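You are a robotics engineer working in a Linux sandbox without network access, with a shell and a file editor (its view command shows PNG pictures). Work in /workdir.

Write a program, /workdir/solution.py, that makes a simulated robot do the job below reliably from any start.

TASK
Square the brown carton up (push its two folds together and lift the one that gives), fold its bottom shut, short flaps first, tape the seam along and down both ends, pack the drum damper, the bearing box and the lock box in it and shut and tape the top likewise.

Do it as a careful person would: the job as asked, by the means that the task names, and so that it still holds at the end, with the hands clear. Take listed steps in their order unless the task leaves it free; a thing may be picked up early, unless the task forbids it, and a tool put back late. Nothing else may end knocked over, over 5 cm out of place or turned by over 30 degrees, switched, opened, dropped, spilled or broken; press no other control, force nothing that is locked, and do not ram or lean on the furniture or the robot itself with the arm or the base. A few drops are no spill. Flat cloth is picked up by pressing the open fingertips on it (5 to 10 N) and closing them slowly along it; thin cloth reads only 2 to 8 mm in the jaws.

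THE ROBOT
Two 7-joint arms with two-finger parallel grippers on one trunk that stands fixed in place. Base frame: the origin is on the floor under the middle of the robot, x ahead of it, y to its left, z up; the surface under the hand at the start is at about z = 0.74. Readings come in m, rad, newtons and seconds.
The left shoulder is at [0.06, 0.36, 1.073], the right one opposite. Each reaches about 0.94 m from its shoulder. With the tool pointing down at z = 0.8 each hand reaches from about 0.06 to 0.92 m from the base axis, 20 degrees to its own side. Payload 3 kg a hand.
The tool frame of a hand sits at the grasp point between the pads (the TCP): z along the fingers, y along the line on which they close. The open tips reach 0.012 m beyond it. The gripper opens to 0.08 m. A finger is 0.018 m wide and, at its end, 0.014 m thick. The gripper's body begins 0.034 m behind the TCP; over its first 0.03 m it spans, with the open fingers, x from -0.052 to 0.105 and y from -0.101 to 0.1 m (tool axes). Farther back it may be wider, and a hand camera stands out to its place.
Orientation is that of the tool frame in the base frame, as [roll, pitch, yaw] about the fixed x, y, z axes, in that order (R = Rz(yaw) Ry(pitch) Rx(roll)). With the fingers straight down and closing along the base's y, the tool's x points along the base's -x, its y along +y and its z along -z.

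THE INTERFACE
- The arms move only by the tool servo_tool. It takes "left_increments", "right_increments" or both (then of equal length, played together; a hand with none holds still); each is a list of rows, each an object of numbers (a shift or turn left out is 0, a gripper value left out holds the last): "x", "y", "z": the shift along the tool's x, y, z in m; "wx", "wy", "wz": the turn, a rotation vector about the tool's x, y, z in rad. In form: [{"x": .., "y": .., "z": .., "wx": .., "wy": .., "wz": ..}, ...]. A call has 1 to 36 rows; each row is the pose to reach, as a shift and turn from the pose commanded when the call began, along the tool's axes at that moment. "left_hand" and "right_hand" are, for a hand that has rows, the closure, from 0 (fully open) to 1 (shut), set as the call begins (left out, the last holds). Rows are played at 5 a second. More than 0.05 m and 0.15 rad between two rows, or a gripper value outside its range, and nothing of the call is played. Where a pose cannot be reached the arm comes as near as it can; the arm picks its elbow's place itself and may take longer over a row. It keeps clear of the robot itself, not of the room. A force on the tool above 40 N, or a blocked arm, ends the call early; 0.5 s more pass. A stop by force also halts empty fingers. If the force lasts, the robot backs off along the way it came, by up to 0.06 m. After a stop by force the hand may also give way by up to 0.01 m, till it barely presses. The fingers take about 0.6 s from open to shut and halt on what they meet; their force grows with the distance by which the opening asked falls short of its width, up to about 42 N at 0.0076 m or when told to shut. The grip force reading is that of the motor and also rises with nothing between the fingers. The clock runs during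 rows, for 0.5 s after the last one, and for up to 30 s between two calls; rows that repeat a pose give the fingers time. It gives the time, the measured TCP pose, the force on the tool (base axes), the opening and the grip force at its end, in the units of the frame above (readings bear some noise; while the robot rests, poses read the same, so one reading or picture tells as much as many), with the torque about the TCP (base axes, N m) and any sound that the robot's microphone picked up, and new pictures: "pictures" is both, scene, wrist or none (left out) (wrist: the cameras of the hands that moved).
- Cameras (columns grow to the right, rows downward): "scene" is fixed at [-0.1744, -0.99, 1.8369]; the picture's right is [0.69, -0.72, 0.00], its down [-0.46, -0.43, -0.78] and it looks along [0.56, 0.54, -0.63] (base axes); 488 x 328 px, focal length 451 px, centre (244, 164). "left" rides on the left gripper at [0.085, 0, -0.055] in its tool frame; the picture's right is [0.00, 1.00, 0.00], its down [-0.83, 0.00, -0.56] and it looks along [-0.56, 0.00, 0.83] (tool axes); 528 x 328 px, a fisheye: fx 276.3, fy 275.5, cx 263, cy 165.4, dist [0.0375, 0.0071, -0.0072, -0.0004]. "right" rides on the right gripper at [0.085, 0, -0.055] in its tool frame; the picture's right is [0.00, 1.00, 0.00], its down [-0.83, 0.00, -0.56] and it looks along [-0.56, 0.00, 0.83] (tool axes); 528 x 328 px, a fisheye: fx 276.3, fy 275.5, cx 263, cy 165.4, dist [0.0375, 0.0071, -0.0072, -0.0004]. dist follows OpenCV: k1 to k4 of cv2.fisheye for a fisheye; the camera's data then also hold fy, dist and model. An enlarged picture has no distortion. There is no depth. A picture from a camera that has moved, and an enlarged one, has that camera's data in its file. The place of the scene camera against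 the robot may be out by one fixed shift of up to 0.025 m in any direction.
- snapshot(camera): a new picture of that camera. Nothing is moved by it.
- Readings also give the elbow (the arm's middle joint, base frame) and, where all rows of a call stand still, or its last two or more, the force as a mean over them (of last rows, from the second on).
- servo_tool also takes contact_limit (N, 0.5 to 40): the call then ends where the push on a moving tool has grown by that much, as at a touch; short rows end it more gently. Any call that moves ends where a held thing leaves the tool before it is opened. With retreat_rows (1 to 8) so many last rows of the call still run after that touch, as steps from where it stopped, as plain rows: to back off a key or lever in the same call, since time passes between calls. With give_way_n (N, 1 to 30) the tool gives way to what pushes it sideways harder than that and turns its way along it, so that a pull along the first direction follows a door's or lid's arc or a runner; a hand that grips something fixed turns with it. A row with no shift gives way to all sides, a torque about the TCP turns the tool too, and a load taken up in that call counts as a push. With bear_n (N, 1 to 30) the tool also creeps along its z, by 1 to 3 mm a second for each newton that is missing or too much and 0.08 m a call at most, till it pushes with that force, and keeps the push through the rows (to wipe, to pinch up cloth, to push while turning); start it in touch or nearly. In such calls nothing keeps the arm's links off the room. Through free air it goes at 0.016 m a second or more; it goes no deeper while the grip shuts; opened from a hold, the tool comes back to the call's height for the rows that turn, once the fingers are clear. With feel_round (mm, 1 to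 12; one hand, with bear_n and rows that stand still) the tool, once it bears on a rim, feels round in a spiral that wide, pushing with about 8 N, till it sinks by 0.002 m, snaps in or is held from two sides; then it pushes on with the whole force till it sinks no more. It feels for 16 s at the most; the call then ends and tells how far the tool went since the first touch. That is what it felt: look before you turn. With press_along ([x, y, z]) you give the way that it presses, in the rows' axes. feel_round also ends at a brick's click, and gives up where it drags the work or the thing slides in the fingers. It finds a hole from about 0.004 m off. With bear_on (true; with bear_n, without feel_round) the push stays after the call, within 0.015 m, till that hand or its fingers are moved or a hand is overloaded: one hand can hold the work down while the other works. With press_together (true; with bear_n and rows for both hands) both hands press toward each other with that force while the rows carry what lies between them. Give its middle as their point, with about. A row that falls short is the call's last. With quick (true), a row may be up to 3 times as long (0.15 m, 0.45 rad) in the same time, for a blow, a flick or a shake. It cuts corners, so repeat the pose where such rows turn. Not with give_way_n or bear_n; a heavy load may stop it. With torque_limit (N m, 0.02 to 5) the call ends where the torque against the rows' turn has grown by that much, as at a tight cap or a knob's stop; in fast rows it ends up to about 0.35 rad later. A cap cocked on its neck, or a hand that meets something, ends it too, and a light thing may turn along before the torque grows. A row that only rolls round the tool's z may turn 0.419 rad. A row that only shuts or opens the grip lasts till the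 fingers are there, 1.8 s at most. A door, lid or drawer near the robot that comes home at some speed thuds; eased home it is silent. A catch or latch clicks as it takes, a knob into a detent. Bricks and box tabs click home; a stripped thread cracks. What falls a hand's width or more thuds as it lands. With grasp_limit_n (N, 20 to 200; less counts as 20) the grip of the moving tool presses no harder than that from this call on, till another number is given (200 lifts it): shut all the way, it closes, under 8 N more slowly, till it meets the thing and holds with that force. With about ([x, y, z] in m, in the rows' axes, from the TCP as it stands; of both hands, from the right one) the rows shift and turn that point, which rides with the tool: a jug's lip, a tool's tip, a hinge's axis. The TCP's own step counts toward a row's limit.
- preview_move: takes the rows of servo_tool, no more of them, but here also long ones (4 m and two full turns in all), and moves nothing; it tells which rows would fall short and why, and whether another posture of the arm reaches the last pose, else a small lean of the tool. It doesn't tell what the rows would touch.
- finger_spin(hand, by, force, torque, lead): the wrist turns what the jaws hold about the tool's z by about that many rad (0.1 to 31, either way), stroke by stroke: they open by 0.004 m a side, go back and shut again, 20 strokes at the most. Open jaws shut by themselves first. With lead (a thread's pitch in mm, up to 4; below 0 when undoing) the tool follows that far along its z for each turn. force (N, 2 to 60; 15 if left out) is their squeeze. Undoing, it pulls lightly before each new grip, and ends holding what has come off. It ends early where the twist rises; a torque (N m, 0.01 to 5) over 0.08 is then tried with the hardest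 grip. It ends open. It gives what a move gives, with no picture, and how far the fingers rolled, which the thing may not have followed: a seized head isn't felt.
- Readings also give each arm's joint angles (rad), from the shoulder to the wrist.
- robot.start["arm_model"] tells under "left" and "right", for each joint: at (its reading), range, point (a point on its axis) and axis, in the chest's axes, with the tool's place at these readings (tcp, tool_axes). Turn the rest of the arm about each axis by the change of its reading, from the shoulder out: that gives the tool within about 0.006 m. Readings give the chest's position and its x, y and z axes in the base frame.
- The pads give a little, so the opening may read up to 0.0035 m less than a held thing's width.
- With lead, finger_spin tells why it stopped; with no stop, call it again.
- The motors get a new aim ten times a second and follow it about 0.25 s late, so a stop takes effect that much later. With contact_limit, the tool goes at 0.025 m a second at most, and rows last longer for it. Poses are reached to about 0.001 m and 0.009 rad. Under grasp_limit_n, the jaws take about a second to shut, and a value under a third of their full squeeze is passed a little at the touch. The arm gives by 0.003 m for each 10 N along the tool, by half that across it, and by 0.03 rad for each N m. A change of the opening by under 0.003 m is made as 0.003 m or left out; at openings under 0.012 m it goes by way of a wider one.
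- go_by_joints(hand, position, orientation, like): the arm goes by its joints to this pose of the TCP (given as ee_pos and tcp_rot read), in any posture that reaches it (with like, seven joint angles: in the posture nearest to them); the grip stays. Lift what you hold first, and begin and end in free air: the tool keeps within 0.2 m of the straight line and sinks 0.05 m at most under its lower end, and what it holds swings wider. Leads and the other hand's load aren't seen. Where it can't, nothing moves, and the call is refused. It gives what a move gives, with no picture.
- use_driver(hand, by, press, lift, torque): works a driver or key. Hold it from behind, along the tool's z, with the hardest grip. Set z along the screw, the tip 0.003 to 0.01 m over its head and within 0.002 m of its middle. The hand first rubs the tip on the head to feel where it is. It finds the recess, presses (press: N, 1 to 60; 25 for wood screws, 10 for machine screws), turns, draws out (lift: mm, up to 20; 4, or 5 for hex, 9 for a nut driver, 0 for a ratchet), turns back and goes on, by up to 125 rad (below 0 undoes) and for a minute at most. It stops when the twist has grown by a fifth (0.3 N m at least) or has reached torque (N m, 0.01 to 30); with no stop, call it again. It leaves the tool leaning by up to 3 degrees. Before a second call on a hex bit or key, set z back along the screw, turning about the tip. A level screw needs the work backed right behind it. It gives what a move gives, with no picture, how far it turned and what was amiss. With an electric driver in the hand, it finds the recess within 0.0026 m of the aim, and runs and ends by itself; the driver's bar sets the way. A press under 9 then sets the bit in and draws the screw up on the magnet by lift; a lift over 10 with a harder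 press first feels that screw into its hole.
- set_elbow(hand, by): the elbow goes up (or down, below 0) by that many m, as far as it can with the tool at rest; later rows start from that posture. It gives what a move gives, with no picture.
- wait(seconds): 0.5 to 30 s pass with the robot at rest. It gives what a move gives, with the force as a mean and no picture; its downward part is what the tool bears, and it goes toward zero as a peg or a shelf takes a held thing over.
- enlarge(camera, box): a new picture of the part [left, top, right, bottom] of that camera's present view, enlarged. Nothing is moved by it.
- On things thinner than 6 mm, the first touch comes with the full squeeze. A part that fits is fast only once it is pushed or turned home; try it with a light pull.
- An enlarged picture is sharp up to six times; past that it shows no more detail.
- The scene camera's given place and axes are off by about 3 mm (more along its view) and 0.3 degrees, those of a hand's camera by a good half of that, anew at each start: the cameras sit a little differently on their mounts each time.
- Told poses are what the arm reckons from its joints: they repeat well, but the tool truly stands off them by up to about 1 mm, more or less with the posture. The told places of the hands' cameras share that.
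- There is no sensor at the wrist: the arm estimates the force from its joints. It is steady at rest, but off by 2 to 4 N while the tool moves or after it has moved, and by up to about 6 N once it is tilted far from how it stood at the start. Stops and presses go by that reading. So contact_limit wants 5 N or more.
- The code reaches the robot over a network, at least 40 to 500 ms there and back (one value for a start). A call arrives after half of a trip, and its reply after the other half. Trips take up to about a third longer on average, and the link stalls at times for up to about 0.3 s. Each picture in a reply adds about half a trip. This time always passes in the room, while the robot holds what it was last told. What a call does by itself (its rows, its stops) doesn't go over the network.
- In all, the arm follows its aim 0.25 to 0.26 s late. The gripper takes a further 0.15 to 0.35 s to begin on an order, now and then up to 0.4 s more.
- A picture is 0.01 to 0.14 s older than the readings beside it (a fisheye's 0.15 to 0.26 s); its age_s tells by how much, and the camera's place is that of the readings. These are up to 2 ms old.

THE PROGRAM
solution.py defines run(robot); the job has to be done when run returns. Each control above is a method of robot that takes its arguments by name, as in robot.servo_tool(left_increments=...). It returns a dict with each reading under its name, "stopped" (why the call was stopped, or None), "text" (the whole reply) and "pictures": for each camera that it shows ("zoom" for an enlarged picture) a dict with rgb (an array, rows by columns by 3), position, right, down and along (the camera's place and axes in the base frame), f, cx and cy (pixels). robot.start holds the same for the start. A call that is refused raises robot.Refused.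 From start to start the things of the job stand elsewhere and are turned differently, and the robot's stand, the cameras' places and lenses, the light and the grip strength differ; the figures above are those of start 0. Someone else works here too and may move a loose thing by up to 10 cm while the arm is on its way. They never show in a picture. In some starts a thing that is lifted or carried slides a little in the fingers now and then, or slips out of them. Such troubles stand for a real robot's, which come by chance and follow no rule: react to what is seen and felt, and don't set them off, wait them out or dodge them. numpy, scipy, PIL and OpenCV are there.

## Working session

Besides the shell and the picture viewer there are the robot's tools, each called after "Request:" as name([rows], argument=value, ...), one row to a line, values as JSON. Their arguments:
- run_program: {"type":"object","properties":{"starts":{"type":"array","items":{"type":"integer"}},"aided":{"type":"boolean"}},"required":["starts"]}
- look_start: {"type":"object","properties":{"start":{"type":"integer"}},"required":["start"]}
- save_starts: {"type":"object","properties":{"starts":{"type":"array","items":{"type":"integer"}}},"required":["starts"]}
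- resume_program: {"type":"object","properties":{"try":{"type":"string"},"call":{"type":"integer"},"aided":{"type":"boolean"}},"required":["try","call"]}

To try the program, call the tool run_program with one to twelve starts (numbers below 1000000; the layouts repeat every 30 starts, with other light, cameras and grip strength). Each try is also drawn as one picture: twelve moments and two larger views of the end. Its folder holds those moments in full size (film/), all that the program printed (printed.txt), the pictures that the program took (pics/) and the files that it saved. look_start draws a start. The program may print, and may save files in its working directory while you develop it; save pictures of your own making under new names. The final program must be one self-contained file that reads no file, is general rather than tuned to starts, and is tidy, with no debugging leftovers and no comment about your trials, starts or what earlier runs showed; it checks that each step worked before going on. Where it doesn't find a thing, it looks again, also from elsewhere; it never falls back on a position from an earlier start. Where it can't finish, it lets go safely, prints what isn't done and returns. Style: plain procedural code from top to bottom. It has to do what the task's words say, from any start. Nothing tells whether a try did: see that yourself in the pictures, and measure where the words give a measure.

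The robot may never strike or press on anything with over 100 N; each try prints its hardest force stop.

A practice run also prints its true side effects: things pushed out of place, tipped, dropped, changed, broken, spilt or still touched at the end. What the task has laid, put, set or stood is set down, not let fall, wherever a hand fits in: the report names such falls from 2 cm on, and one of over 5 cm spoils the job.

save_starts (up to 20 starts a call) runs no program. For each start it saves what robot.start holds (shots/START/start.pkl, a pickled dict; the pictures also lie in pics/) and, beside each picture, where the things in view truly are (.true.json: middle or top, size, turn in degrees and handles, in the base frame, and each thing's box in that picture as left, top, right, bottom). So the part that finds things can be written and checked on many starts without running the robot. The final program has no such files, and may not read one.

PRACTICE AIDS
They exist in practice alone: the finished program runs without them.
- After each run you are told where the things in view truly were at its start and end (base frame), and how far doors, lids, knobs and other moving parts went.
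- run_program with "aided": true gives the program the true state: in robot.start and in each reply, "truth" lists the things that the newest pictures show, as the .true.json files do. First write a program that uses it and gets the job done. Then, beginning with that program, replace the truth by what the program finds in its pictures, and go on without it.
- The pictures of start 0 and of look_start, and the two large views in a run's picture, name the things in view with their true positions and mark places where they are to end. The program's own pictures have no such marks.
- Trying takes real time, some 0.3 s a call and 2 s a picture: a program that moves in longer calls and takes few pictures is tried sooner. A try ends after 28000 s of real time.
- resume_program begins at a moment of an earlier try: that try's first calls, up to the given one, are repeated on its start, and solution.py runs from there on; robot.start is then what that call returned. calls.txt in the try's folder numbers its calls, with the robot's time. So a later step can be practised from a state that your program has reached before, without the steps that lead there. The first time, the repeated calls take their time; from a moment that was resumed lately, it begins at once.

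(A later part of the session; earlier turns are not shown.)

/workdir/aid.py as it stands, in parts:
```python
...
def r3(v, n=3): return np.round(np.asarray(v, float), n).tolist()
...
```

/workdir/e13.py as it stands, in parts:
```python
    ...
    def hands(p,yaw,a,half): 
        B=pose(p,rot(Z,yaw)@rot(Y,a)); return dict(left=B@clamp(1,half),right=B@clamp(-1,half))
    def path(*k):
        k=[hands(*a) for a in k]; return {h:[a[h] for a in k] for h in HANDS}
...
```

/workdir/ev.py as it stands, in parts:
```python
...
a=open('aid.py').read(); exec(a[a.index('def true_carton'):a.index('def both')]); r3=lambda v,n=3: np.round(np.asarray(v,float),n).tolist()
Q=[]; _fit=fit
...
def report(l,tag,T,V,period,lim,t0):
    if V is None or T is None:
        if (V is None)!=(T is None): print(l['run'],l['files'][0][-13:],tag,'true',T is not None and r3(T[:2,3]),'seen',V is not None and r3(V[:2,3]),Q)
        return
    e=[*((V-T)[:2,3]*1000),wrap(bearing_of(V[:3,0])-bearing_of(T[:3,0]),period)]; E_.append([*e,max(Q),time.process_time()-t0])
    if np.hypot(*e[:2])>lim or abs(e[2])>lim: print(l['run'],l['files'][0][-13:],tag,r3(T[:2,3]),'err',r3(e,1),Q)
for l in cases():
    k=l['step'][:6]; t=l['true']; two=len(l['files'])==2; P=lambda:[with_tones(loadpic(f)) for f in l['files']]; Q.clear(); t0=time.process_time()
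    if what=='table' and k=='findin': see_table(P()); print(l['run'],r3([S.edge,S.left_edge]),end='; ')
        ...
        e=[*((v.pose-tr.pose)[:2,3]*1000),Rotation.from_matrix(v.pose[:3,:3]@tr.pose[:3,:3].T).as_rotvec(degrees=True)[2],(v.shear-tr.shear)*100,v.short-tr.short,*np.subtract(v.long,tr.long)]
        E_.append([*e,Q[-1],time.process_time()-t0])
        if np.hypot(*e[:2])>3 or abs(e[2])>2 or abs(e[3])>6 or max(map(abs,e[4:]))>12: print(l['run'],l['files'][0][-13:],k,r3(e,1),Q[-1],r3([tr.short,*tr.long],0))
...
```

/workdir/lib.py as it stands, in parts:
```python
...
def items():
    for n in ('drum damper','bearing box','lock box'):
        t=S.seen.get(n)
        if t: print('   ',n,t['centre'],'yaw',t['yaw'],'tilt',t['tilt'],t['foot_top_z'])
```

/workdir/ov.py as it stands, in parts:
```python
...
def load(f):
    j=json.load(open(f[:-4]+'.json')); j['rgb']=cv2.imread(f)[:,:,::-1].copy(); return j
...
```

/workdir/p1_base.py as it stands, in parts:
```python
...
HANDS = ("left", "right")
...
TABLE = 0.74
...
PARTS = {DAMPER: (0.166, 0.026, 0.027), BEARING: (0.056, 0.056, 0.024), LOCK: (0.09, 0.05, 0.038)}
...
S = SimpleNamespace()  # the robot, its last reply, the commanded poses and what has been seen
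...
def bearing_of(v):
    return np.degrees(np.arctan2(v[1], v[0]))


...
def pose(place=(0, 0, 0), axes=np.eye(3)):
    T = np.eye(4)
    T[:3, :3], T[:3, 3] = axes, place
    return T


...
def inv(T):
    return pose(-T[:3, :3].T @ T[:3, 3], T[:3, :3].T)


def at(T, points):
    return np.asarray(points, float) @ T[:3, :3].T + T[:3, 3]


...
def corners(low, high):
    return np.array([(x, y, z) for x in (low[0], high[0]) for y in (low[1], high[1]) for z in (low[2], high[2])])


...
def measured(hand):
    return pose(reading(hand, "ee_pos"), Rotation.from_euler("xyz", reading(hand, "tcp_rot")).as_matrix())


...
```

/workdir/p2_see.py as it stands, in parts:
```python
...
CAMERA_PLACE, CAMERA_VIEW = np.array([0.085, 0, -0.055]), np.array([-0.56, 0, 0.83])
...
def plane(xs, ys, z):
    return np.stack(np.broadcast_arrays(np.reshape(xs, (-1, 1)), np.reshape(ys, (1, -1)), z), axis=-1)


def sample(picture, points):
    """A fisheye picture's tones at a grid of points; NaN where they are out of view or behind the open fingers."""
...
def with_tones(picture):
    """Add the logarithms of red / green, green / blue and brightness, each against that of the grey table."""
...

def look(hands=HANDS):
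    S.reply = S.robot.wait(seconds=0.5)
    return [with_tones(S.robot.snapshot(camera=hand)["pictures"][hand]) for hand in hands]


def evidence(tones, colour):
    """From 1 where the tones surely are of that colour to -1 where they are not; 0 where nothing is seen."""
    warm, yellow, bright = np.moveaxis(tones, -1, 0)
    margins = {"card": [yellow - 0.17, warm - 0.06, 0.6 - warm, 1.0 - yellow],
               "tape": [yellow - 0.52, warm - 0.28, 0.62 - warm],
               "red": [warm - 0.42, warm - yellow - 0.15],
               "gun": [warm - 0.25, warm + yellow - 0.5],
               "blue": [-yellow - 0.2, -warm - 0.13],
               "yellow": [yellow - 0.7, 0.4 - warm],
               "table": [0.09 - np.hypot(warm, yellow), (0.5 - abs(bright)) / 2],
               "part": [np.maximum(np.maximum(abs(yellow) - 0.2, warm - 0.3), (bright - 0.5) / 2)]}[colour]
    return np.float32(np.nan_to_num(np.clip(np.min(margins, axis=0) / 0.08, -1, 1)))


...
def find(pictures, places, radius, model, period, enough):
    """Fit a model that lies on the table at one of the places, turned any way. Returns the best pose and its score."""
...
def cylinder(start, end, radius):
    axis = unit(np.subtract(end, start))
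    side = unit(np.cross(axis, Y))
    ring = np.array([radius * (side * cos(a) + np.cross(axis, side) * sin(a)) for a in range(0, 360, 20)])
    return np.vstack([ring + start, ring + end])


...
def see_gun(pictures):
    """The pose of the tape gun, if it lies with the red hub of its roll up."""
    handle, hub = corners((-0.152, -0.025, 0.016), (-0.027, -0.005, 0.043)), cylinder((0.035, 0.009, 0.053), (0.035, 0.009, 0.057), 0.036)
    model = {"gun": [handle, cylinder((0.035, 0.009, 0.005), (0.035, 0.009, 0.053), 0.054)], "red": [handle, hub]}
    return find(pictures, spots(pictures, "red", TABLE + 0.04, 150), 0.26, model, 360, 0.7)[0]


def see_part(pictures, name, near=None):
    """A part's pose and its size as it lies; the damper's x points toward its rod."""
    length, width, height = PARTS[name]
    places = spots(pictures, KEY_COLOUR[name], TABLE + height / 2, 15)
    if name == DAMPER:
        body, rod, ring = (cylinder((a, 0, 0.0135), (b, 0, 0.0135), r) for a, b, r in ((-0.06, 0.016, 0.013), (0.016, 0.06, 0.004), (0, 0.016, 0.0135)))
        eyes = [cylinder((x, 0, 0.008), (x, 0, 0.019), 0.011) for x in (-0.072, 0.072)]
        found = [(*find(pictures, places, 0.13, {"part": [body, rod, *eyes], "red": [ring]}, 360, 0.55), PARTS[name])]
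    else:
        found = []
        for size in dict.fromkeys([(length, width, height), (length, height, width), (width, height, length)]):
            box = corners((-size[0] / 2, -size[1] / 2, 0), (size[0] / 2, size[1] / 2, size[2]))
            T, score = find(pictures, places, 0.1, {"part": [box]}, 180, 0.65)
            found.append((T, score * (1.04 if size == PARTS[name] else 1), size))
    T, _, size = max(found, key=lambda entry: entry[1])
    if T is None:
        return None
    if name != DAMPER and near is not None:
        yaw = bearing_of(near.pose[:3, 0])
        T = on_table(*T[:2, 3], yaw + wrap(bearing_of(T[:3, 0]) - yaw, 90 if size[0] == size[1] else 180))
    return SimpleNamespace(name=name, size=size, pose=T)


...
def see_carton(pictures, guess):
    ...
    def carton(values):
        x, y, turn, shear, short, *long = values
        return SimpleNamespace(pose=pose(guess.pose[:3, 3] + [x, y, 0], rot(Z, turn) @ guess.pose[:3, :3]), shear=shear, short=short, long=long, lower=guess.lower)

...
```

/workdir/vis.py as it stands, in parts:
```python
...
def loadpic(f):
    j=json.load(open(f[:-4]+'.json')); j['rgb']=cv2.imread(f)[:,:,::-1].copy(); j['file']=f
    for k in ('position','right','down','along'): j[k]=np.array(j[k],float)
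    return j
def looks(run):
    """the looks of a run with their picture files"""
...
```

```bash
cd /workdir && for w in carton inside tape; do python3 ev.py $w 2>&1 | tail -22| cut -c1-700; done
```

```text
047_start4 /211_left.png spread [3.0, 1.2, 0.2, 0.3, 1.9, 2.0, 1.0] 0.93 [0.0, -71.0, -71.0]
047_start4 /388_left.png no carton; seen None [0.4, 0.36]
047_start4 /392_left.png no carton; seen None [0.38, 0.38]
048_start1 /095_left.png squari [-1.0, 3.1, -0.0, -0.2, -0.1, 0.0, 0.0] 0.97 [0.0, 0.0, 0.0]
048_start1 /108_left.png standi [-0.2, 3.6, -0.1, -0.0, 3.8, 0.1, 3.8] 0.88 [0.0, 0.0, 0.0]
048_start1 /207_left.png taping [-1.1, 4.0, 0.1, 0.5, 0.1, 32.0, -3.8] 0.95 [90.0, 90.0, 90.0]
048_start1 /235_left.png turnin [-1.3, 3.0, -0.1, -0.4, 0.1, 0.2, -0.2] 0.95 [90.0, 90.0, 90.0]
048_start1 /244_left.png spread [-1.5, 2.8, 0.1, 1.6, 1.9, -1.9, -0.9] 0.97 [0.0, -70.0, -71.0]
048_start1 /386_left.png taping [-2.9, 2.4, 0.2, -0.6, 0.4, 33.0, 34.0] 0.96 [90.0, 89.0, 88.0]
048_start4 /062_left.png squari [3.8, 1.9, 0.1, -1.5, 0.0, 0.0, 0.0] 0.95 [0.0, 0.0, 0.0]
048_start4 /076_left.png standi [3.4, 2.4, 0.5, 1.3, 3.8, 0.2, 3.8] 0.88 [0.0, 0.0, 0.0]
048_start4 /088_left.png foldin [3.4, 1.9, 0.4, 2.7, -0.4, 0.2, 3.8] 0.91 [65.0, 0.0, 0.0]
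048_start4 /099_left.png foldin [5.4, 4.0, -0.2, -0.4, 0.1, -1.7, 0.0] 0.88 [65.0, 0.0, -0.0]
048_start4 /179_left.png taping [3.6, 3.2, -0.5, -1.3, 0.1, -8.0, 0.0] 0.94 [90.0, 90.0, 90.0]
048_start4 /194_left.png turnin [4.1, 3.0, 1.2, -0.3, 0.0, 0.2, -0.1] 0.96 [90.0, 90.0, 90.0]
048_start4 /206_left.png turnin [4.2, 3.2, 0.1, 0.3, 0.0, 0.2, -0.1] 0.96 [90.0, 90.0, 90.0]
048_start4 /216_left.png spread [2.8, 1.6, -0.1, -0.3, 1.9, 2.0, 1.0] 0.94 [0.0, -71.0, -71.0]
048_start4 /349_left.png taping [3.6, 2.5, 0.8, -0.9, 0.1, -8.0, -11.8] 0.95 [90.0, 90.0, 90.0]
048_start7 /207_left.png taping [1.0, 0.9, -0.8, -0.4, 0.1, -3.8, 32.0] 0.97 [90.0, 90.0, 90.0]
048_start7 /418_left.png taping [-0.7, -0.3, -0.0, -0.1, 0.1, -8.0, 32.0] 0.96 [90.0, 90.0, 90.0]
carton 105 mean [ 1.25  1.35 -0.11 -0.08  1.41  1.26  2.56  0.93  0.17] sd [1.83 1.81 0.59 0.98 5.68 8.71 9.1  0.03 0.02] 
   min [ -2.9   -3.96  -1.46  -2.33 -10.96 -11.84 -12.16   0.87   0.13] max [ 5.4   4.1   1.46  3.65 33.9  33.   34.    0.97  0.24]
045_start10 /310_left.png packing the lock box drum damper True False
045_start3 /301_left.png packing the lock box drum damper True False
047_start12 /339_left.png packing the lock box drum damper True False
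047_start4 /300_left.png packing the lock box drum damper True False
inside 108 mean [0.66 0.62] sd [0.47 0.49] 
   min [0. 0.] max [1. 1.]
5_start0 198 True; 5_start0 201 True; 5_start0 357 True; 5_start0 360 True; 5_start10 182 True; 5_start10 185 True; 5_start10 376 True; 5_start10 380 True; 5_start12 209 False; 5_start3 205 True; 5_start3 208 True; 5_start3 365 True; 5_start3 368 True; 7_start1 202 True; 7_start1 205 True; 7_start1 406 False; 7_start12 224 True; 7_start12 227 True; 7_start12 414 True; 7_start12 484 None; 7_start12 488 None; 7_start2 190 True; 7_start2 193 True; 7_start2 397 None; 7_start2 401 None; 7_start4 174 True; 7_start4 177 True; 7_start4 388 None; 7_start4 392 None; 8_start1 207 True; 8_start1 210 True; 8_start1 386 True; 8_start1 389 True; 8_start4 179 True; 8_start4 182 True; 8_start4 349 True; 8_st
```

```bash
cd /workdir && cat > /tmp/chk.py <<'E'
import sys; sys.path.insert(0,'/workdir')
from vis import *
import pickle
exec(open('p1_base.py').read()+open('p2_see.py').read())
np.set_printoptions(precision=2,suppress=True,linewidth=160)
ims=[]
for s in (0,1,3,4,7,12):
    st=pickle.load(open('shots/%d/start.pkl'%s,'rb')); row=[]
    for h in HANDS:
        p=st['pictures'][h]; T=pose(st[h+'_ee_pos'],Rotation.from_euler('xyz',st[h+'_tcp_rot']).as_matrix())
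        print(s,h,(at(inv(T),p['position'])-CAMERA_PLACE)*1000,np.degrees(np.array(p['along'])@T[:3,:3]-[-0.5621,0,0.8271]),st[h+'_gripper_width'],end=' | ')
        im=p['rgb'][220:328,:,::-1].copy(); im=np.hstack([im[:,70:190],im[:,336:456]]); im=cv2.resize(im,None,fx=3,fy=3,interpolation=cv2.INTER_CUBIC)[:170]
        im=np.uint8(255*(im/255.)**0.6)
        for x in (294,426): cv2.line(im,(x,0),(x,400),(0,255,255),1)
        cv2.line(im,(0,36),(800,36),(0,255,255),1); row.append(im)
    ims.append(np.hstack(row)); print()
cv2.imwrite('v/a.png',np.vstack(ims))
E
python3 /tmp/chk.py
```

```text
0 left [0.5  1.23 1.3 ] [ 0.04 -0.05  0.02] 0.0801 | 0 right [-0.2  1.9  0.7] [-0.03 -0.07 -0.03] 0.0801 | 
1 left [1.5  0.59 1.6 ] [ 0.03 -0.05  0.02] 0.08 | 1 right [1.7  1.36 0.4 ] [ 0.02 -0.07  0.01] 0.08 | 
3 left [ 1.2  -0.37  1.4 ] [-0.    0.   -0.01] 0.0799 | 3 right [1.69 0.12 0.43] [-0.01 -0.02 -0.01] 0.0799 | 
4 left [-1.2  0.7  1.3] [ 0.02 -0.02  0.01] 0.0799 | 4 right [-1.8   0.74  0.6 ] [0.01 0.03 0.01] 0.0799 | 
7 left [ 0.1 -0.9  1.6] [-0.01  0.02 -0.01] 0.08 | 7 right [ 0.7  -1.71  0.1 ] [0.03 0.06 0.02] 0.08 | 
12 left [0.5 0.6 0.9] [-0.06  0.01 -0.05] 0.08 | 12 right [-0.2   1.43 -0.1 ] [-0.05  0.03 -0.03] 0.08 | 
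```

View /workdir/v/a.png

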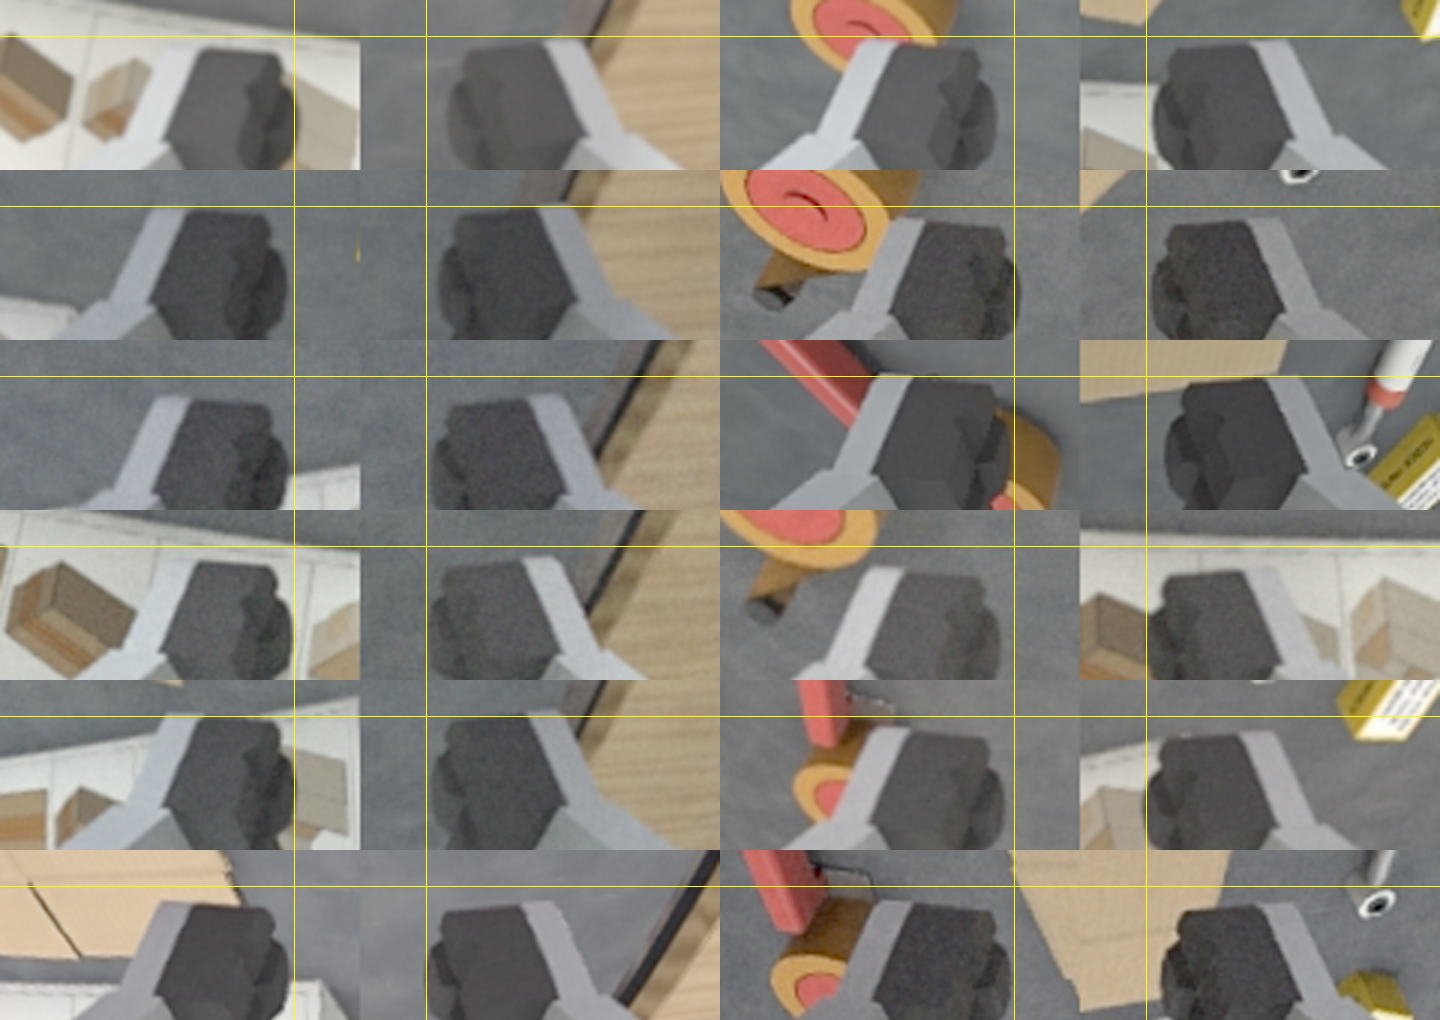

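```bash
cd /workdir && cat > /tmp/chk.py <<'E'
import sys; sys.path.insert(0,'/workdir')
from vis import *
exec(open('p1_base.py').read()+open('p2_see.py').read())
np.set_printoptions(precision=1,suppress=True,linewidth=160)
for run in ('048_start1','048_start4','048_start7','047_start12','047_start2'):
    L=looks(run); print(run)
    for i in (0,1,6,-6 if run<'048' else -4):
        l=L[i]
        for h,f in zip(l['hands'],l['files']):
            if 'tools' not in l: continue
            p=loadpic(f); T=np.array(l['tools'][HANDS.index(h)]); d=p['position']-at(T,CAMERA_PLACE)
            print('  ',h[0],round(bearing_of(T[:3,0])),'base',d*1000,'tool',d@T[:3,:3]*1000,end=' | ')
        print()
E
python3 /tmp/chk.py
```

```text
048_start1
   l 180 base [-1.2  0.6 -1.6] tool [1.2 0.6 1.6] |    r -180 base [-1.5  1.4 -0.7] tool [1.5 1.4 0.7] | 
   l -8 base [-1.   0.6 -1.4] tool [-1.5 -0.4  0.9] | 
   l 90 base [-1.   0.7 -1.1] tool [ 0.9 -1.   0.9] |    r -90 base [-1.5  1.1 -0.7] tool [-1.   1.5  0.8] | 
   r 172 base [-1.5  1.  -0.5] tool [1.6 0.8 0.5] | 
048_start4
   l 180 base [ 0.7  0.8 -1.3] tool [-0.7  0.8  1.3] |    r 180 base [ 1.7  0.6 -0.4] tool [-1.7  0.6  0.4] | 
   l -24 base [ 1.3  0.8 -1.5] tool [ 0.3 -1.2  1.7] | 
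   l 90 base [ 0.9  0.7 -1.5] tool [0.9 0.9 1.3] |    r -90 base [ 1.7  0.9 -0.3] tool [-0.8 -1.7  0.4] | 
   r 178 base [ 1.8  0.7 -0.5] tool [-1.7  0.8  0.5] | 
048_start7
   l 180 base [-0.4 -1.2 -1.4] tool [ 0.4 -1.2  1.4] |    r 180 base [-0.7 -1.9 -0.6] tool [ 0.7 -1.9  0.6] | 
   l -24 base [ 0.1 -1.4 -1.6] tool [0.1 1.3 1.8] | 
   l 90 base [ 0.1 -1.2 -1.5] tool [-0.9  0.1  1.7] |    r -90 base [-0.4 -1.5 -0.4] tool [1.5 0.4 0.1] | 
   r 164 base [-0.6 -1.8 -0.5] tool [ 0.1 -1.9  0.5] | 
047_start12
   l 180 base [-0.4  0.9 -1.2] tool [0.4 0.9 1.2] |    r 180 base [-0.   1.6 -0.4] tool [0.  1.6 0.4] | 
   l 7 base [-0.4  1.  -1.2] tool [-0.7 -1.   1.1] | 
   l 90 base [-0.4  0.9 -1.4] tool [ 1.1 -0.4  1.3] |    r -90 base [ 0.   1.7 -0.4] tool [-1.6 -0.   0.6] | 
   l 90 base [-0.2  0.9 -1.1] tool [ 1.1 -0.2  0.9] |    r -90 base [-0.1  1.2 -0.3] tool [-1.1  0.1  0.5] | 
047_start2
   l -180 base [ 1.   0.2 -1. ] tool [-1.   0.2  1. ] |    r -180 base [ 1.5 -0.  -0.2] tool [-1.5 -0.   0.2] | 
   l 2 base [ 0.9  0.1 -1.2] tool [ 0.4 -0.1  1.4] | 
   l 90 base [ 0.9  0.3 -0.7] tool [0.5 0.9 0.6] |    r -90 base [ 1.6  0.  -0.5] tool [ 0.1 -1.6  0.5] | 
   l 90 base [ 0.7  0.4 -0.9] tool [0.6 0.7 0.8] |    r -90 base [ 1.5 -0.3 -0.6] tool [ 0.4 -1.5  0.5] | 
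```

```bash
cd /workdir && python3 - <<'E'
s=open('ev.py').read()
s=s.replace("P=lambda:[with_tones(loadpic(f)) for f in l['files']];","P=lambda:pics(l);")
s=s.replace("E_=[]\n","""E_=[]; BY={}
import os
def pics(l):
    out=[loadpic(f) for f in l['files']]
    if 'tools' in l and not os.environ.get('TOLD'):
        for h,p in zip(l['hands'],out): p['position']=at(np.array(l['tools'][HANDS.index(h)]),CAMERA_PLACE)
    return [with_tones(p) for p in out]
""",1)
s=s.replace("E_.append([*e,max(Q),time.process_time()-t0])","E_.append([*e,max(Q),time.process_time()-t0]); BY.setdefault(l['run'][1:].replace('_start','/'),[]).append(e[:3])")
s=s.replace("E_.append([*e,Q[-1],time.process_time()-t0])","E_.append([*e,Q[-1],time.process_time()-t0]); BY.setdefault(l['run'][1:].replace('_start','/'),[]).append(e[:3])")
s+="if BY: print('BY',*['%s %s'%(k,r3(np.mean(v,0),1)) for k,v in BY.items() if k>'47'])\n"
open('ev.py','w').write(s)
E
for w in carton gun flat damp; do TOLD=1 python3 ev.py $w 047 048 | tail -1; python3 ev.py $w 047 048 | tail -3; done
```

```text
BY 47/1 [-1.1, 3.2, -0.2] 47/12 [0.8, 0.4, -0.4] 47/2 [2.5, 1.2, 0.5] 47/4 [3.8, 2.7, 0.2] 48/1 [-1.0, 3.0, -0.2] 48/4 [3.8, 2.6, 0.3] 48/5 [1.5, 1.7, 0.0] 48/7 [1.1, 0.2, -0.5]
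carton 72 mean [ 1.2   1.1   0.03 -0.09  0.5   0.45 -0.08  0.94  0.18] sd [1.07 1.21 0.54 0.86 4.4  7.31 5.33 0.03 0.02] 
   min [ -1.1   -1.93  -0.98  -2.05  -8.   -11.84 -12.16   0.87   0.14] max [ 3.64  3.52  1.66  2.28 32.9  32.   34.    0.98  0.23]
BY 47/1 [0.1, 1.9, -0.0] 47/12 [0.9, -0.8, -0.4] 47/2 [1.1, 0.9, 0.4] 47/4 [2.1, 1.3, 0.2] 48/1 [0.1, 1.9, 0.1] 48/4 [2.3, 1.5, 0.2] 48/5 [2.1, 0.4, 0.1] 48/7 [1.2, 1.6, -0.2]
BY 47/1 [1.0, 1.2, 0.9] 47/12 [2.8, 0.4, 0.2] 47/2 [2.7, -1.7, 0.5] 47/4 [4.8, -1.8, 1.1] 48/1 [1.0, 1.0, 0.8] 48/4 [5.1, -0.9, 1.2] 48/5 [0.4, -0.1, 0.9] 48/7 [1.5, -3.6, 0.8]
gun 31 mean [ 2.88 -1.25  0.8   0.89  0.12] sd [0.83 1.   0.44 0.02 0.01] 
   min [ 0.86 -2.68 -0.3   0.86  0.11] max [4.44 0.99 1.5  0.94 0.16]
BY 47/1 [2.5, -0.5, 0.9] 47/12 [3.1, -0.7, 0.3] 47/2 [1.9, -2.0, 0.5] 47/4 [3.7, -2.1, 1.3] 48/1 [2.7, -0.2, 0.8] 48/4 [3.8, -1.9, 1.1] 48/5 [1.8, -0.1, 1.2] 48/7 [2.7, -2.1, 0.8]
BY 47/1 [-1.1, 1.8, 0.2] 47/12 [1.0, -2.2, -0.5] 47/2 [2.9, -2.0, 0.9] 47/4 [3.4, -1.5, 0.8] 48/1 [-1.2, 1.8, 0.4] 48/4 [3.8, -1.3, 1.0] 48/5 [0.5, -0.2, 0.0] 48/7 [0.7, -2.2, 0.2]
flat 24 mean [ 1.34 -1.78  0.38  0.96  0.1 ] sd [1.46 1.95 0.56 0.02 0.02] 
   min [-1.41 -6.73 -0.7   0.92  0.07] max [3.59 1.83 1.2  0.98 0.13]
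BY 47/1 [-0.1, 0.6, 0.4] 47/12 [1.4, -4.1, -0.6] 47/2 [1.3, -3.2, 0.7] 47/4 [2.3, -2.3, 0.9] 48/1 [0.1, 0.6, 0.5] 48/4 [2.8, -2.9, 0.7] 48/5 [1.7, -1.9, 0.1] 48/7 [1.2, -1.0, 0.4]
BY 47/1 [-2.3, -0.4, -0.2] 47/12 [-4.3, 1.5, -0.2] 47/2 [-1.5, 1.9, 0.2] 47/4 [-2.7, 1.2, 0.0] 48/1 [-2.2, -0.6, -0.4] 48/4 [-2.7, 0.8, 0.6] 48/5 [-3.4, -0.3, 0.0] 48/7 [-1.7, -1.7, 0.1]
damp 15 mean [-2.91 -0.03  0.09  0.74  0.06] sd [1.28 1.11 0.28 0.05 0.01] 
   min [-4.82 -1.98 -0.5   0.58  0.06] max [-0.81  2.07  0.6   0.81  0.11]
BY 47/1 [-1.5, -1.0, 0.1] 47/12 [-4.2, 0.4, -0.2] 47/2 [-2.8, 1.7, -0.0] 47/4 [-4.2, 0.3, 0.3] 48/1 [-1.5, -1.2, -0.1] 48/4 [-4.4, -0.0, 0.4] 48/5 [-2.8, -0.6, 0.0] 48/7 [-1.9, -0.3, 0.1]
```

```bash
cd /workdir && python3 - <<'E'
s=open('p2_see.py').read()
def rep(a,b):
    global s
    assert s.count(a)==1,a
    s=s.replace(a,b)
rep('''def look(hands=HANDS):
    S.reply = S.robot.wait(seconds=0.5)
    return [with_tones(S.robot.snapshot(camera=hand)["pictures"][hand]) for hand in hands]
''','''def look(hands=HANDS):
    """Pictures from the resting hands. Each camera's place is tied to its tool's pose, since the moves go by that."""
    S.reply = S.robot.wait(seconds=0.5)
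    pictures = [dict(S.robot.snapshot(camera=hand)["pictures"][hand]) for hand in hands]
    for hand, picture in zip(hands, pictures):
        picture["position"] = picture["position"] + np.clip(at(measured(hand), CAMERA_PLACE) - picture["position"], -0.003, 0.003)
    return [with_tones(picture) for picture in pictures]
''')
rep('''"yellow": [yellow - 0.7, 0.4 - warm],''','''"yellow": [yellow - 0.55, yellow - 2.8 * warm - 0.05],
               "white": [0.2 - np.hypot(warm, yellow), (bright - 0.35) / 2],''')
rep('''corners((-0.152, -0.025, 0.016), (-0.027, -0.005, 0.043)), cylinder((0.035, 0.009, 0.053), (0.035, 0.009, 0.057), 0.036)''','''corners((-0.15, -0.0275, 0.016), (-0.024, -0.0075, 0.043)), cylinder((0.038, 0.008, 0.053), (0.038, 0.008, 0.057), 0.036)''')
rep('''cylinder((0.035, 0.009, 0.005), (0.035, 0.009, 0.053), 0.054)''','''cylinder((0.038, 0.008, 0.005), (0.038, 0.008, 0.053), 0.054)''')
rep('''        body, rod, ring = (cylinder((a, 0, 0.0135), (b, 0, 0.0135), r) for a, b, r in ((-0.06, 0.016, 0.013), (0.016, 0.06, 0.004), (0, 0.016, 0.0135)))
        eyes = [cylinder((x, 0, 0.008), (x, 0, 0.019), 0.011) for x in (-0.072, 0.072)]
        found = [(*find(pictures, places, 0.13, {"part": [body, rod, *eyes], "red": [ring]}, 360, 0.55), PARTS[name])]''',
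'''        body, ring = (cylinder((a, 0, 0.0135), (b, 0, 0.0135), 0.013) for a, b in ((-0.062, -0.002), (-0.002, 0.014)))
        eyes = [cylinder((x, 0, 0.008), (x, 0, 0.019), 0.011) for x in (-0.072, 0.072)]
        found = [(*find(pictures, places, 0.13, {"white": [body], "red": [ring], "part": eyes}, 360, 0.5), PARTS[name])]''')
rep('''        x, y, turn, shear, short, *long = values
''','''        x, y, turn, shear, short, *long = np.minimum(values, 90)
''')
open('p2_see.py','w').write(s)
E
for w in gun damp dampfar lock lockfar; do python3 ev.py $w 047 048 031| grep -v "^BY\|true False"| tail -4 | cut -c1-150; done; python3 ev.py carton 045_start12 047_start1 047_start12| cut -c1-150 | grep -v "^BY"
cat > /tmp/chk.py <<'E'
import sys; sys.path.insert(0,'/workdir')
from vis import *
exec(open('p1_base.py').read()+open('p2_see.py').read())
out=[]
for run in ('045_start3','048_start7'):
    l=looks(run)[0]; P=[with_tones(loadpic(f)) for f in l['files']]
    xs, ys = np.arange(0.4, 1.0, 0.004), np.arange(-0.7, 0.7, 0.004); row=[]
    for p in P:
        t=sample(p,plane(xs,ys,TABLE)); e=evidence(t,'table')>0; q=dict(p,tones=np.float32(p['rgb'])); im=np.uint8(np.nan_to_num(sample(q,plane(xs,ys,TABLE))))[:,:,::-1].copy(); im[e,1]+=50; im[35,::4]=255; row.append(im)
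    out.append(np.hstack(row))
cv2.imwrite('v/a.png',cv2.resize(np.vstack(out),None,fx=1.7,fy=1.7))
E
python3 /tmp/chk.py
```

```text
048_start5 165_right.png gun true [0.982, -0.176] seen False [0.0]
048_start5 169_right.png gun true [0.982, -0.176] seen False [0.61]
gun 31 mean [0.25 0.42 0.31 0.9  0.12] sd [0.75 0.9  0.44 0.02 0.01] 
   min [-1.3  -0.83 -0.4   0.86  0.11] max [1.58 2.54 1.2  0.95 0.17]
048_start4 /011_left.png drum damper [0.747, 0.044] err [-3.6, 1.2, 0.8] [0.85]
048_start4 /221_left.png drum damper [0.726, 0.311] err [-3.3, -0.4, 1.2] [0.85]
damp 15 mean [-1.85  0.03  0.39  0.82  0.07] sd [1.24 0.91 0.56 0.04 0.02] 
   min [-3.61 -1.2  -0.7   0.69  0.06] max [0.36 2.07 1.2  0.85 0.13]
dampfar 20 mean [ 3.27 -0.51  0.84  0.79  0.17] sd [2.27 1.99 0.97 0.03 0.02] 
   min [-1.51 -2.6  -0.3   0.72  0.16] max [6.61 4.27 3.2  0.86 0.21]
047_start1 /319_left.png lock box true [0.695, 0.31] seen False [0.65, 0.36, 0.33]
048_start1 /288_left.png lock box true [0.726, 0.22] seen False [0.65, 0.41, 0.41]
lock 17 mean [-0.73 -0.37  0.19  0.78  0.09] sd [1.46 1.78 0.62 0.05 0.01] 
   min [-3.91 -6.92 -1.    0.66  0.05] max [1.38 1.56 1.8  0.84 0.1 ]
lockfar 20 mean [-0.78 -0.09 -1.49  0.82  0.11] sd [2.22 1.89 2.33 0.03 0.01] 
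   min [-4.23 -3.15 -4.2   0.77  0.07] max [4.48 4.36 4.5  0.88 0.12]
045_start12 /209_left.png taping [1.4, 0.6, -1.7, -0.2, -12.9, 0.8, -1.1] 0.96 [89.0, 53.0, 53.0]
047_start12 /414_left.png taping [0.4, 0.1, 0.3, 0.2, -7.9, -11.8, -12.2] 0.95 [90.0, 90.0, 90.0]
047_start12 /484_left.png no carton; seen None [0.37, 0.41]
047_start12 /488_left.png no carton; seen None [0.4, 0.48]
carton 25 mean [ 0.73  0.23 -0.27 -0.23 -0.63 -1.08 -1.07  0.94  0.2 ] sd [0.67 1.43 0.57 0.85 3.05 3.21 3.64 0.03 0.03] 
   min [ -0.86  -1.93  -1.72  -2.05 -12.88 -11.84 -12.16   0.89   0.15] max [1.9  2.6  0.98 1.55 1.92 2.02 1.92 0.98 0.26]
```

View /workdir/v/a.png

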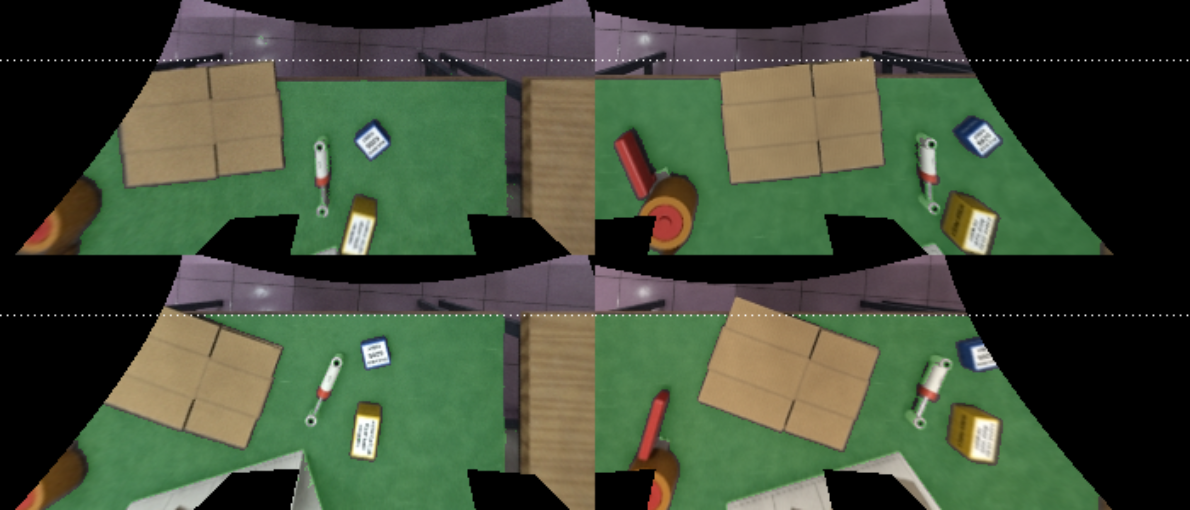

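```bash
cd /workdir && wc -l p1_base.py p2_see.py p3_job.py aid.py mk3.py fake.py ev.py && cat p1_base.py
```

```text
  237 p1_base.py
  257 p2_see.py
  823 p3_job.py
  151 aid.py
   11 mk3.py
   93 fake.py
   71 ev.py
 1643 total
"""Square up a flat carton, shut and tape its bottom, pack three parts, shut and tape its top.

Lengths are in m and angles in degrees. Poses are 4 x 4 matrices in the base frame.
"""
import re
from contextlib import suppress
from types import SimpleNamespace

import cv2
import numpy as np
from scipy.spatial.transform import Rotation

X, Y, Z = np.eye(3)
HANDS = ("left", "right")
SIDE = {"left": 1, "right": -1}
TABLE = 0.74

# The carton: inner length and width, wall height, flap length, board thickness.
LENGTH, WIDTH, WALL, FLAP, BOARD = 0.21, 0.15, 0.101, 0.076, 0.0035

DAMPER, BEARING, LOCK = "drum damper", "bearing box", "lock box"
PARTS = {DAMPER: (0.166, 0.026, 0.027), BEARING: (0.056, 0.056, 0.024), LOCK: (0.09, 0.05, 0.038)}

# The tape gun's frame lies on the table under its middle, x toward its roller.
GUN_HANDLE = 0.022
GUN_GRIP = np.array([-0.041, -0.017, 0.029])
GUN_ROLLER = np.array([0.141, -0.0505, 0.029])

S = SimpleNamespace()  # the robot, its last reply, the commanded poses and what has been seen


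class NotDone(Exception):
    """A step could not be finished."""


def must(worked, trouble):
    if not worked:
        raise NotDone(trouble)


# ---------------------------------------------------------------- geometry

def unit(v):
    return np.asarray(v, float) / np.linalg.norm(v)


def sin(angle):
    return np.sin(np.radians(angle))


def cos(angle):
    return np.cos(np.radians(angle))


def wrap(angle, period=360):
    return (angle + period / 2) % period - period / 2


def bearing_of(v):
    return np.degrees(np.arctan2(v[1], v[0]))


def rot(axis, angle):
    return Rotation.from_rotvec(unit(axis) * np.radians(angle)).as_matrix()


def pose(place=(0, 0, 0), axes=np.eye(3)):
    T = np.eye(4)
    T[:3, :3], T[:3, 3] = axes, place
    return T


def on_table(x, y, yaw=0):
    return pose([x, y, TABLE], rot(Z, yaw))


def inv(T):
    return pose(-T[:3, :3].T @ T[:3, 3], T[:3, :3].T)


def at(T, points):
    return np.asarray(points, float) @ T[:3, :3].T + T[:3, 3]


def shifted(T, shift):
    return pose(T[:3, 3] + shift, T[:3, :3])


def raised(T, height):
    return shifted(T, Z * height)


def turn_between(A, B):
    return Rotation.from_matrix(A[:3, :3].T @ B[:3, :3]).as_rotvec()


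def apart(A, B):
    return np.linalg.norm(A[:3, 3] - B[:3, 3]), np.degrees(np.linalg.norm(turn_between(A, B)))


def blend(A, B, s):
    turn = Rotation.from_rotvec(s * turn_between(A, B)).as_matrix()
    return pose(A[:3, 3] + s * (B[:3, 3] - A[:3, 3]), A[:3, :3] @ turn)


def corners(low, high):
    return np.array([(x, y, z) for x in (low[0], high[0]) for y in (low[1], high[1]) for z in (low[2], high[2])])


def downward(heading, tilt=0):
    """Tool axes with the fingers down, the camera toward heading and the wrist leaning away from it by tilt."""
    return rot(Z, heading) @ rot(Y, -tilt) @ np.diag([1.0, -1.0, -1.0])


def fingertip(place, axes, edge):
    """The tool pose that puts a fingertip edge at place: +1 is the camera's side, -1 the other."""
    return pose(place, axes) @ pose([-0.008 * edge, 0, -0.012])


def shoulder(hand):
    return np.array([0.06, 0.36 * SIDE[hand], 1.073])


def azimuth(hand, T):
    return bearing_of(at(T, [0, 0, -0.21]) - shoulder(hand))


def wrist_roll(hand, T):
    """About how far the last joint is turned at T; it has room from -209 to 119."""
    x, y = T[:3, 0], T[:3, 1]
    return wrap(SIDE[hand] * (bearing_of([x[0] - y[1], x[1] + y[0]]) - azimuth(hand, T)) - 135) - 45


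def heading_of(hand, T):
    """The camera's heading, counted within the range that the wrist can roll through."""
    return azimuth(hand, T) + SIDE[hand] * (wrist_roll(hand, T) + 180)


def in_reach(hand, T):
    """Whether the arm gets to T without being stretched out and with room left in its wrist."""
    x, y, z = at(inv(T), shoulder(hand))
    out = (at(T, [0, 0, -0.21]) - shoulder(hand))[:2]
    lean = np.degrees(np.arcsin(T[:2, 2] @ unit(out)))
    return np.hypot(np.hypot(x, y) - 0.088, z + 0.21) < 0.695 and -190 < wrist_roll(hand, T) < 90 and lean < 150 * np.linalg.norm(out) - 46


# ---------------------------------------------------------------- moving

def reading(hand, name):
    return np.array(S.reply[f"{hand}_{name}"])


def measured(hand):
    return pose(reading(hand, "ee_pos"), Rotation.from_euler("xyz", reading(hand, "tcp_rot")).as_matrix())


def jaws(hand):
    return float(reading(hand, "gripper_width"))


def row_to(start, T):
    values = [*at(inv(start), T[:3, 3]), *turn_between(start, T)]
    return dict(zip(("x", "y", "z", "wx", "wy", "wz"), map(float, values)))


def move(left=None, right=None, step=0.04, turn=8.0, rest=0, opening=None, **options):
    """Take the hands through their poses together. Returns whether they went all the way."""
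    opening = opening or {}
    ways = {hand: way if isinstance(way, list) else [way] for hand, way in zip(HANDS, (left, right)) if way is not None}
    for hand in opening:
        ways.setdefault(hand, [S.aim[hand]])
    legs = max(map(len, ways.values()))
    ways = {hand: [S.aim[hand]] + way + [way[-1]] * (legs - len(way)) for hand, way in ways.items()}
    rows = {hand: [] for hand in ways}
    for i in range(legs):
        count = max(1, int(np.ceil(max(np.max(np.divide(apart(way[i], way[i + 1]), (step, turn))) for way in ways.values()))))
        for hand, way in ways.items():
            rows[hand] += [blend(way[i], way[i + 1], (k + 1) / count) for k in range(count)]
    rows = {hand: path + path[-1:] * rest for hand, path in rows.items()}
    options.update({f"{hand}_hand": float(np.clip(1 - width / 0.08, 0, 1)) for hand, width in opening.items()})
    S.sounds = []
    for first in range(0, max(map(len, rows.values())), 36):
        part = {hand: path[first:first + 36] for hand, path in rows.items()}
        increments = {f"{hand}_increments": [row_to(S.aim[hand], T) for T in path] for hand, path in part.items()}
        S.reply = S.robot.servo_tool(**increments, **options)
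        S.sounds += re.findall(r"\b(?:rip|snap)\b", S.reply["text"])
        halted = bool(S.reply["stopped"])
        for hand, path in part.items():
            distance, angle = apart(path[-1], measured(hand))
            short = distance > 0.005 + 0.0006 * np.linalg.norm(reading(hand, "contact_force")) or angle > 5
            S.aim[hand] = measured(hand) if S.reply["stopped"] or short else path[-1]
            halted = halted or short
        if halted:
            return False
    return True


def go(left=None, right=None, **options):
    must(move(left, right, **options), f"a hand was held up ({S.reply['stopped'] or 'it fell short'})")


def set_jaws(hand, width):
    move(opening={hand: width}, rest=4)
    return jaws(hand)


def way_to(hand, T, start=None):
    """Poses on a straight line to T that roll the wrist round the side where it has room."""
    start = S.aim[hand] if start is None else start
    first, last = heading_of(hand, start), heading_of(hand, T)
    A, B = start @ pose(axes=rot(Z, first)), T @ pose(axes=rot(Z, last))
    return [blend(A, B, s) @ pose(axes=rot(Z, -first - s * (last - first))) for s in np.linspace(0, 1, 7)[1:]]


def travel(left=None, right=None, **options):
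    go(**{hand: way_to(hand, T) for hand, T in zip(HANDS, (left, right)) if T is not None}, **options)


def lift_to(height, hands=HANDS):
    """Draw the hands straight up, if they are lower."""
    ways = {hand: raised(S.aim[hand], height - S.aim[hand][2, 3]) for hand in hands if S.aim[hand][2, 3] < height - 0.005}
    if ways:
        move(**ways)


def straighten(hands=HANDS):
    """Bring the arms back to their plain posture, in which all joints have room. The hands must be in free air."""
    for hand in hands:
        joints, T = reading(hand, "joint angles"), S.aim[hand]
        if abs(joints[2]) > 0.35 or abs(joints[4]) > 1.6:
            plain = np.radians([-SIDE[hand] * azimuth(hand, T), 20, 0, 105, 0, 55, wrist_roll(hand, T)])
            with suppress(S.robot.Refused):
                S.reply = S.robot.go_by_joints(hand=hand, position=T[:3, 3].tolist(), like=plain.tolist(),
                                               orientation=Rotation.from_matrix(T[:3, :3]).as_euler("xyz").tolist())
                S.aim[hand] = measured(hand)
```

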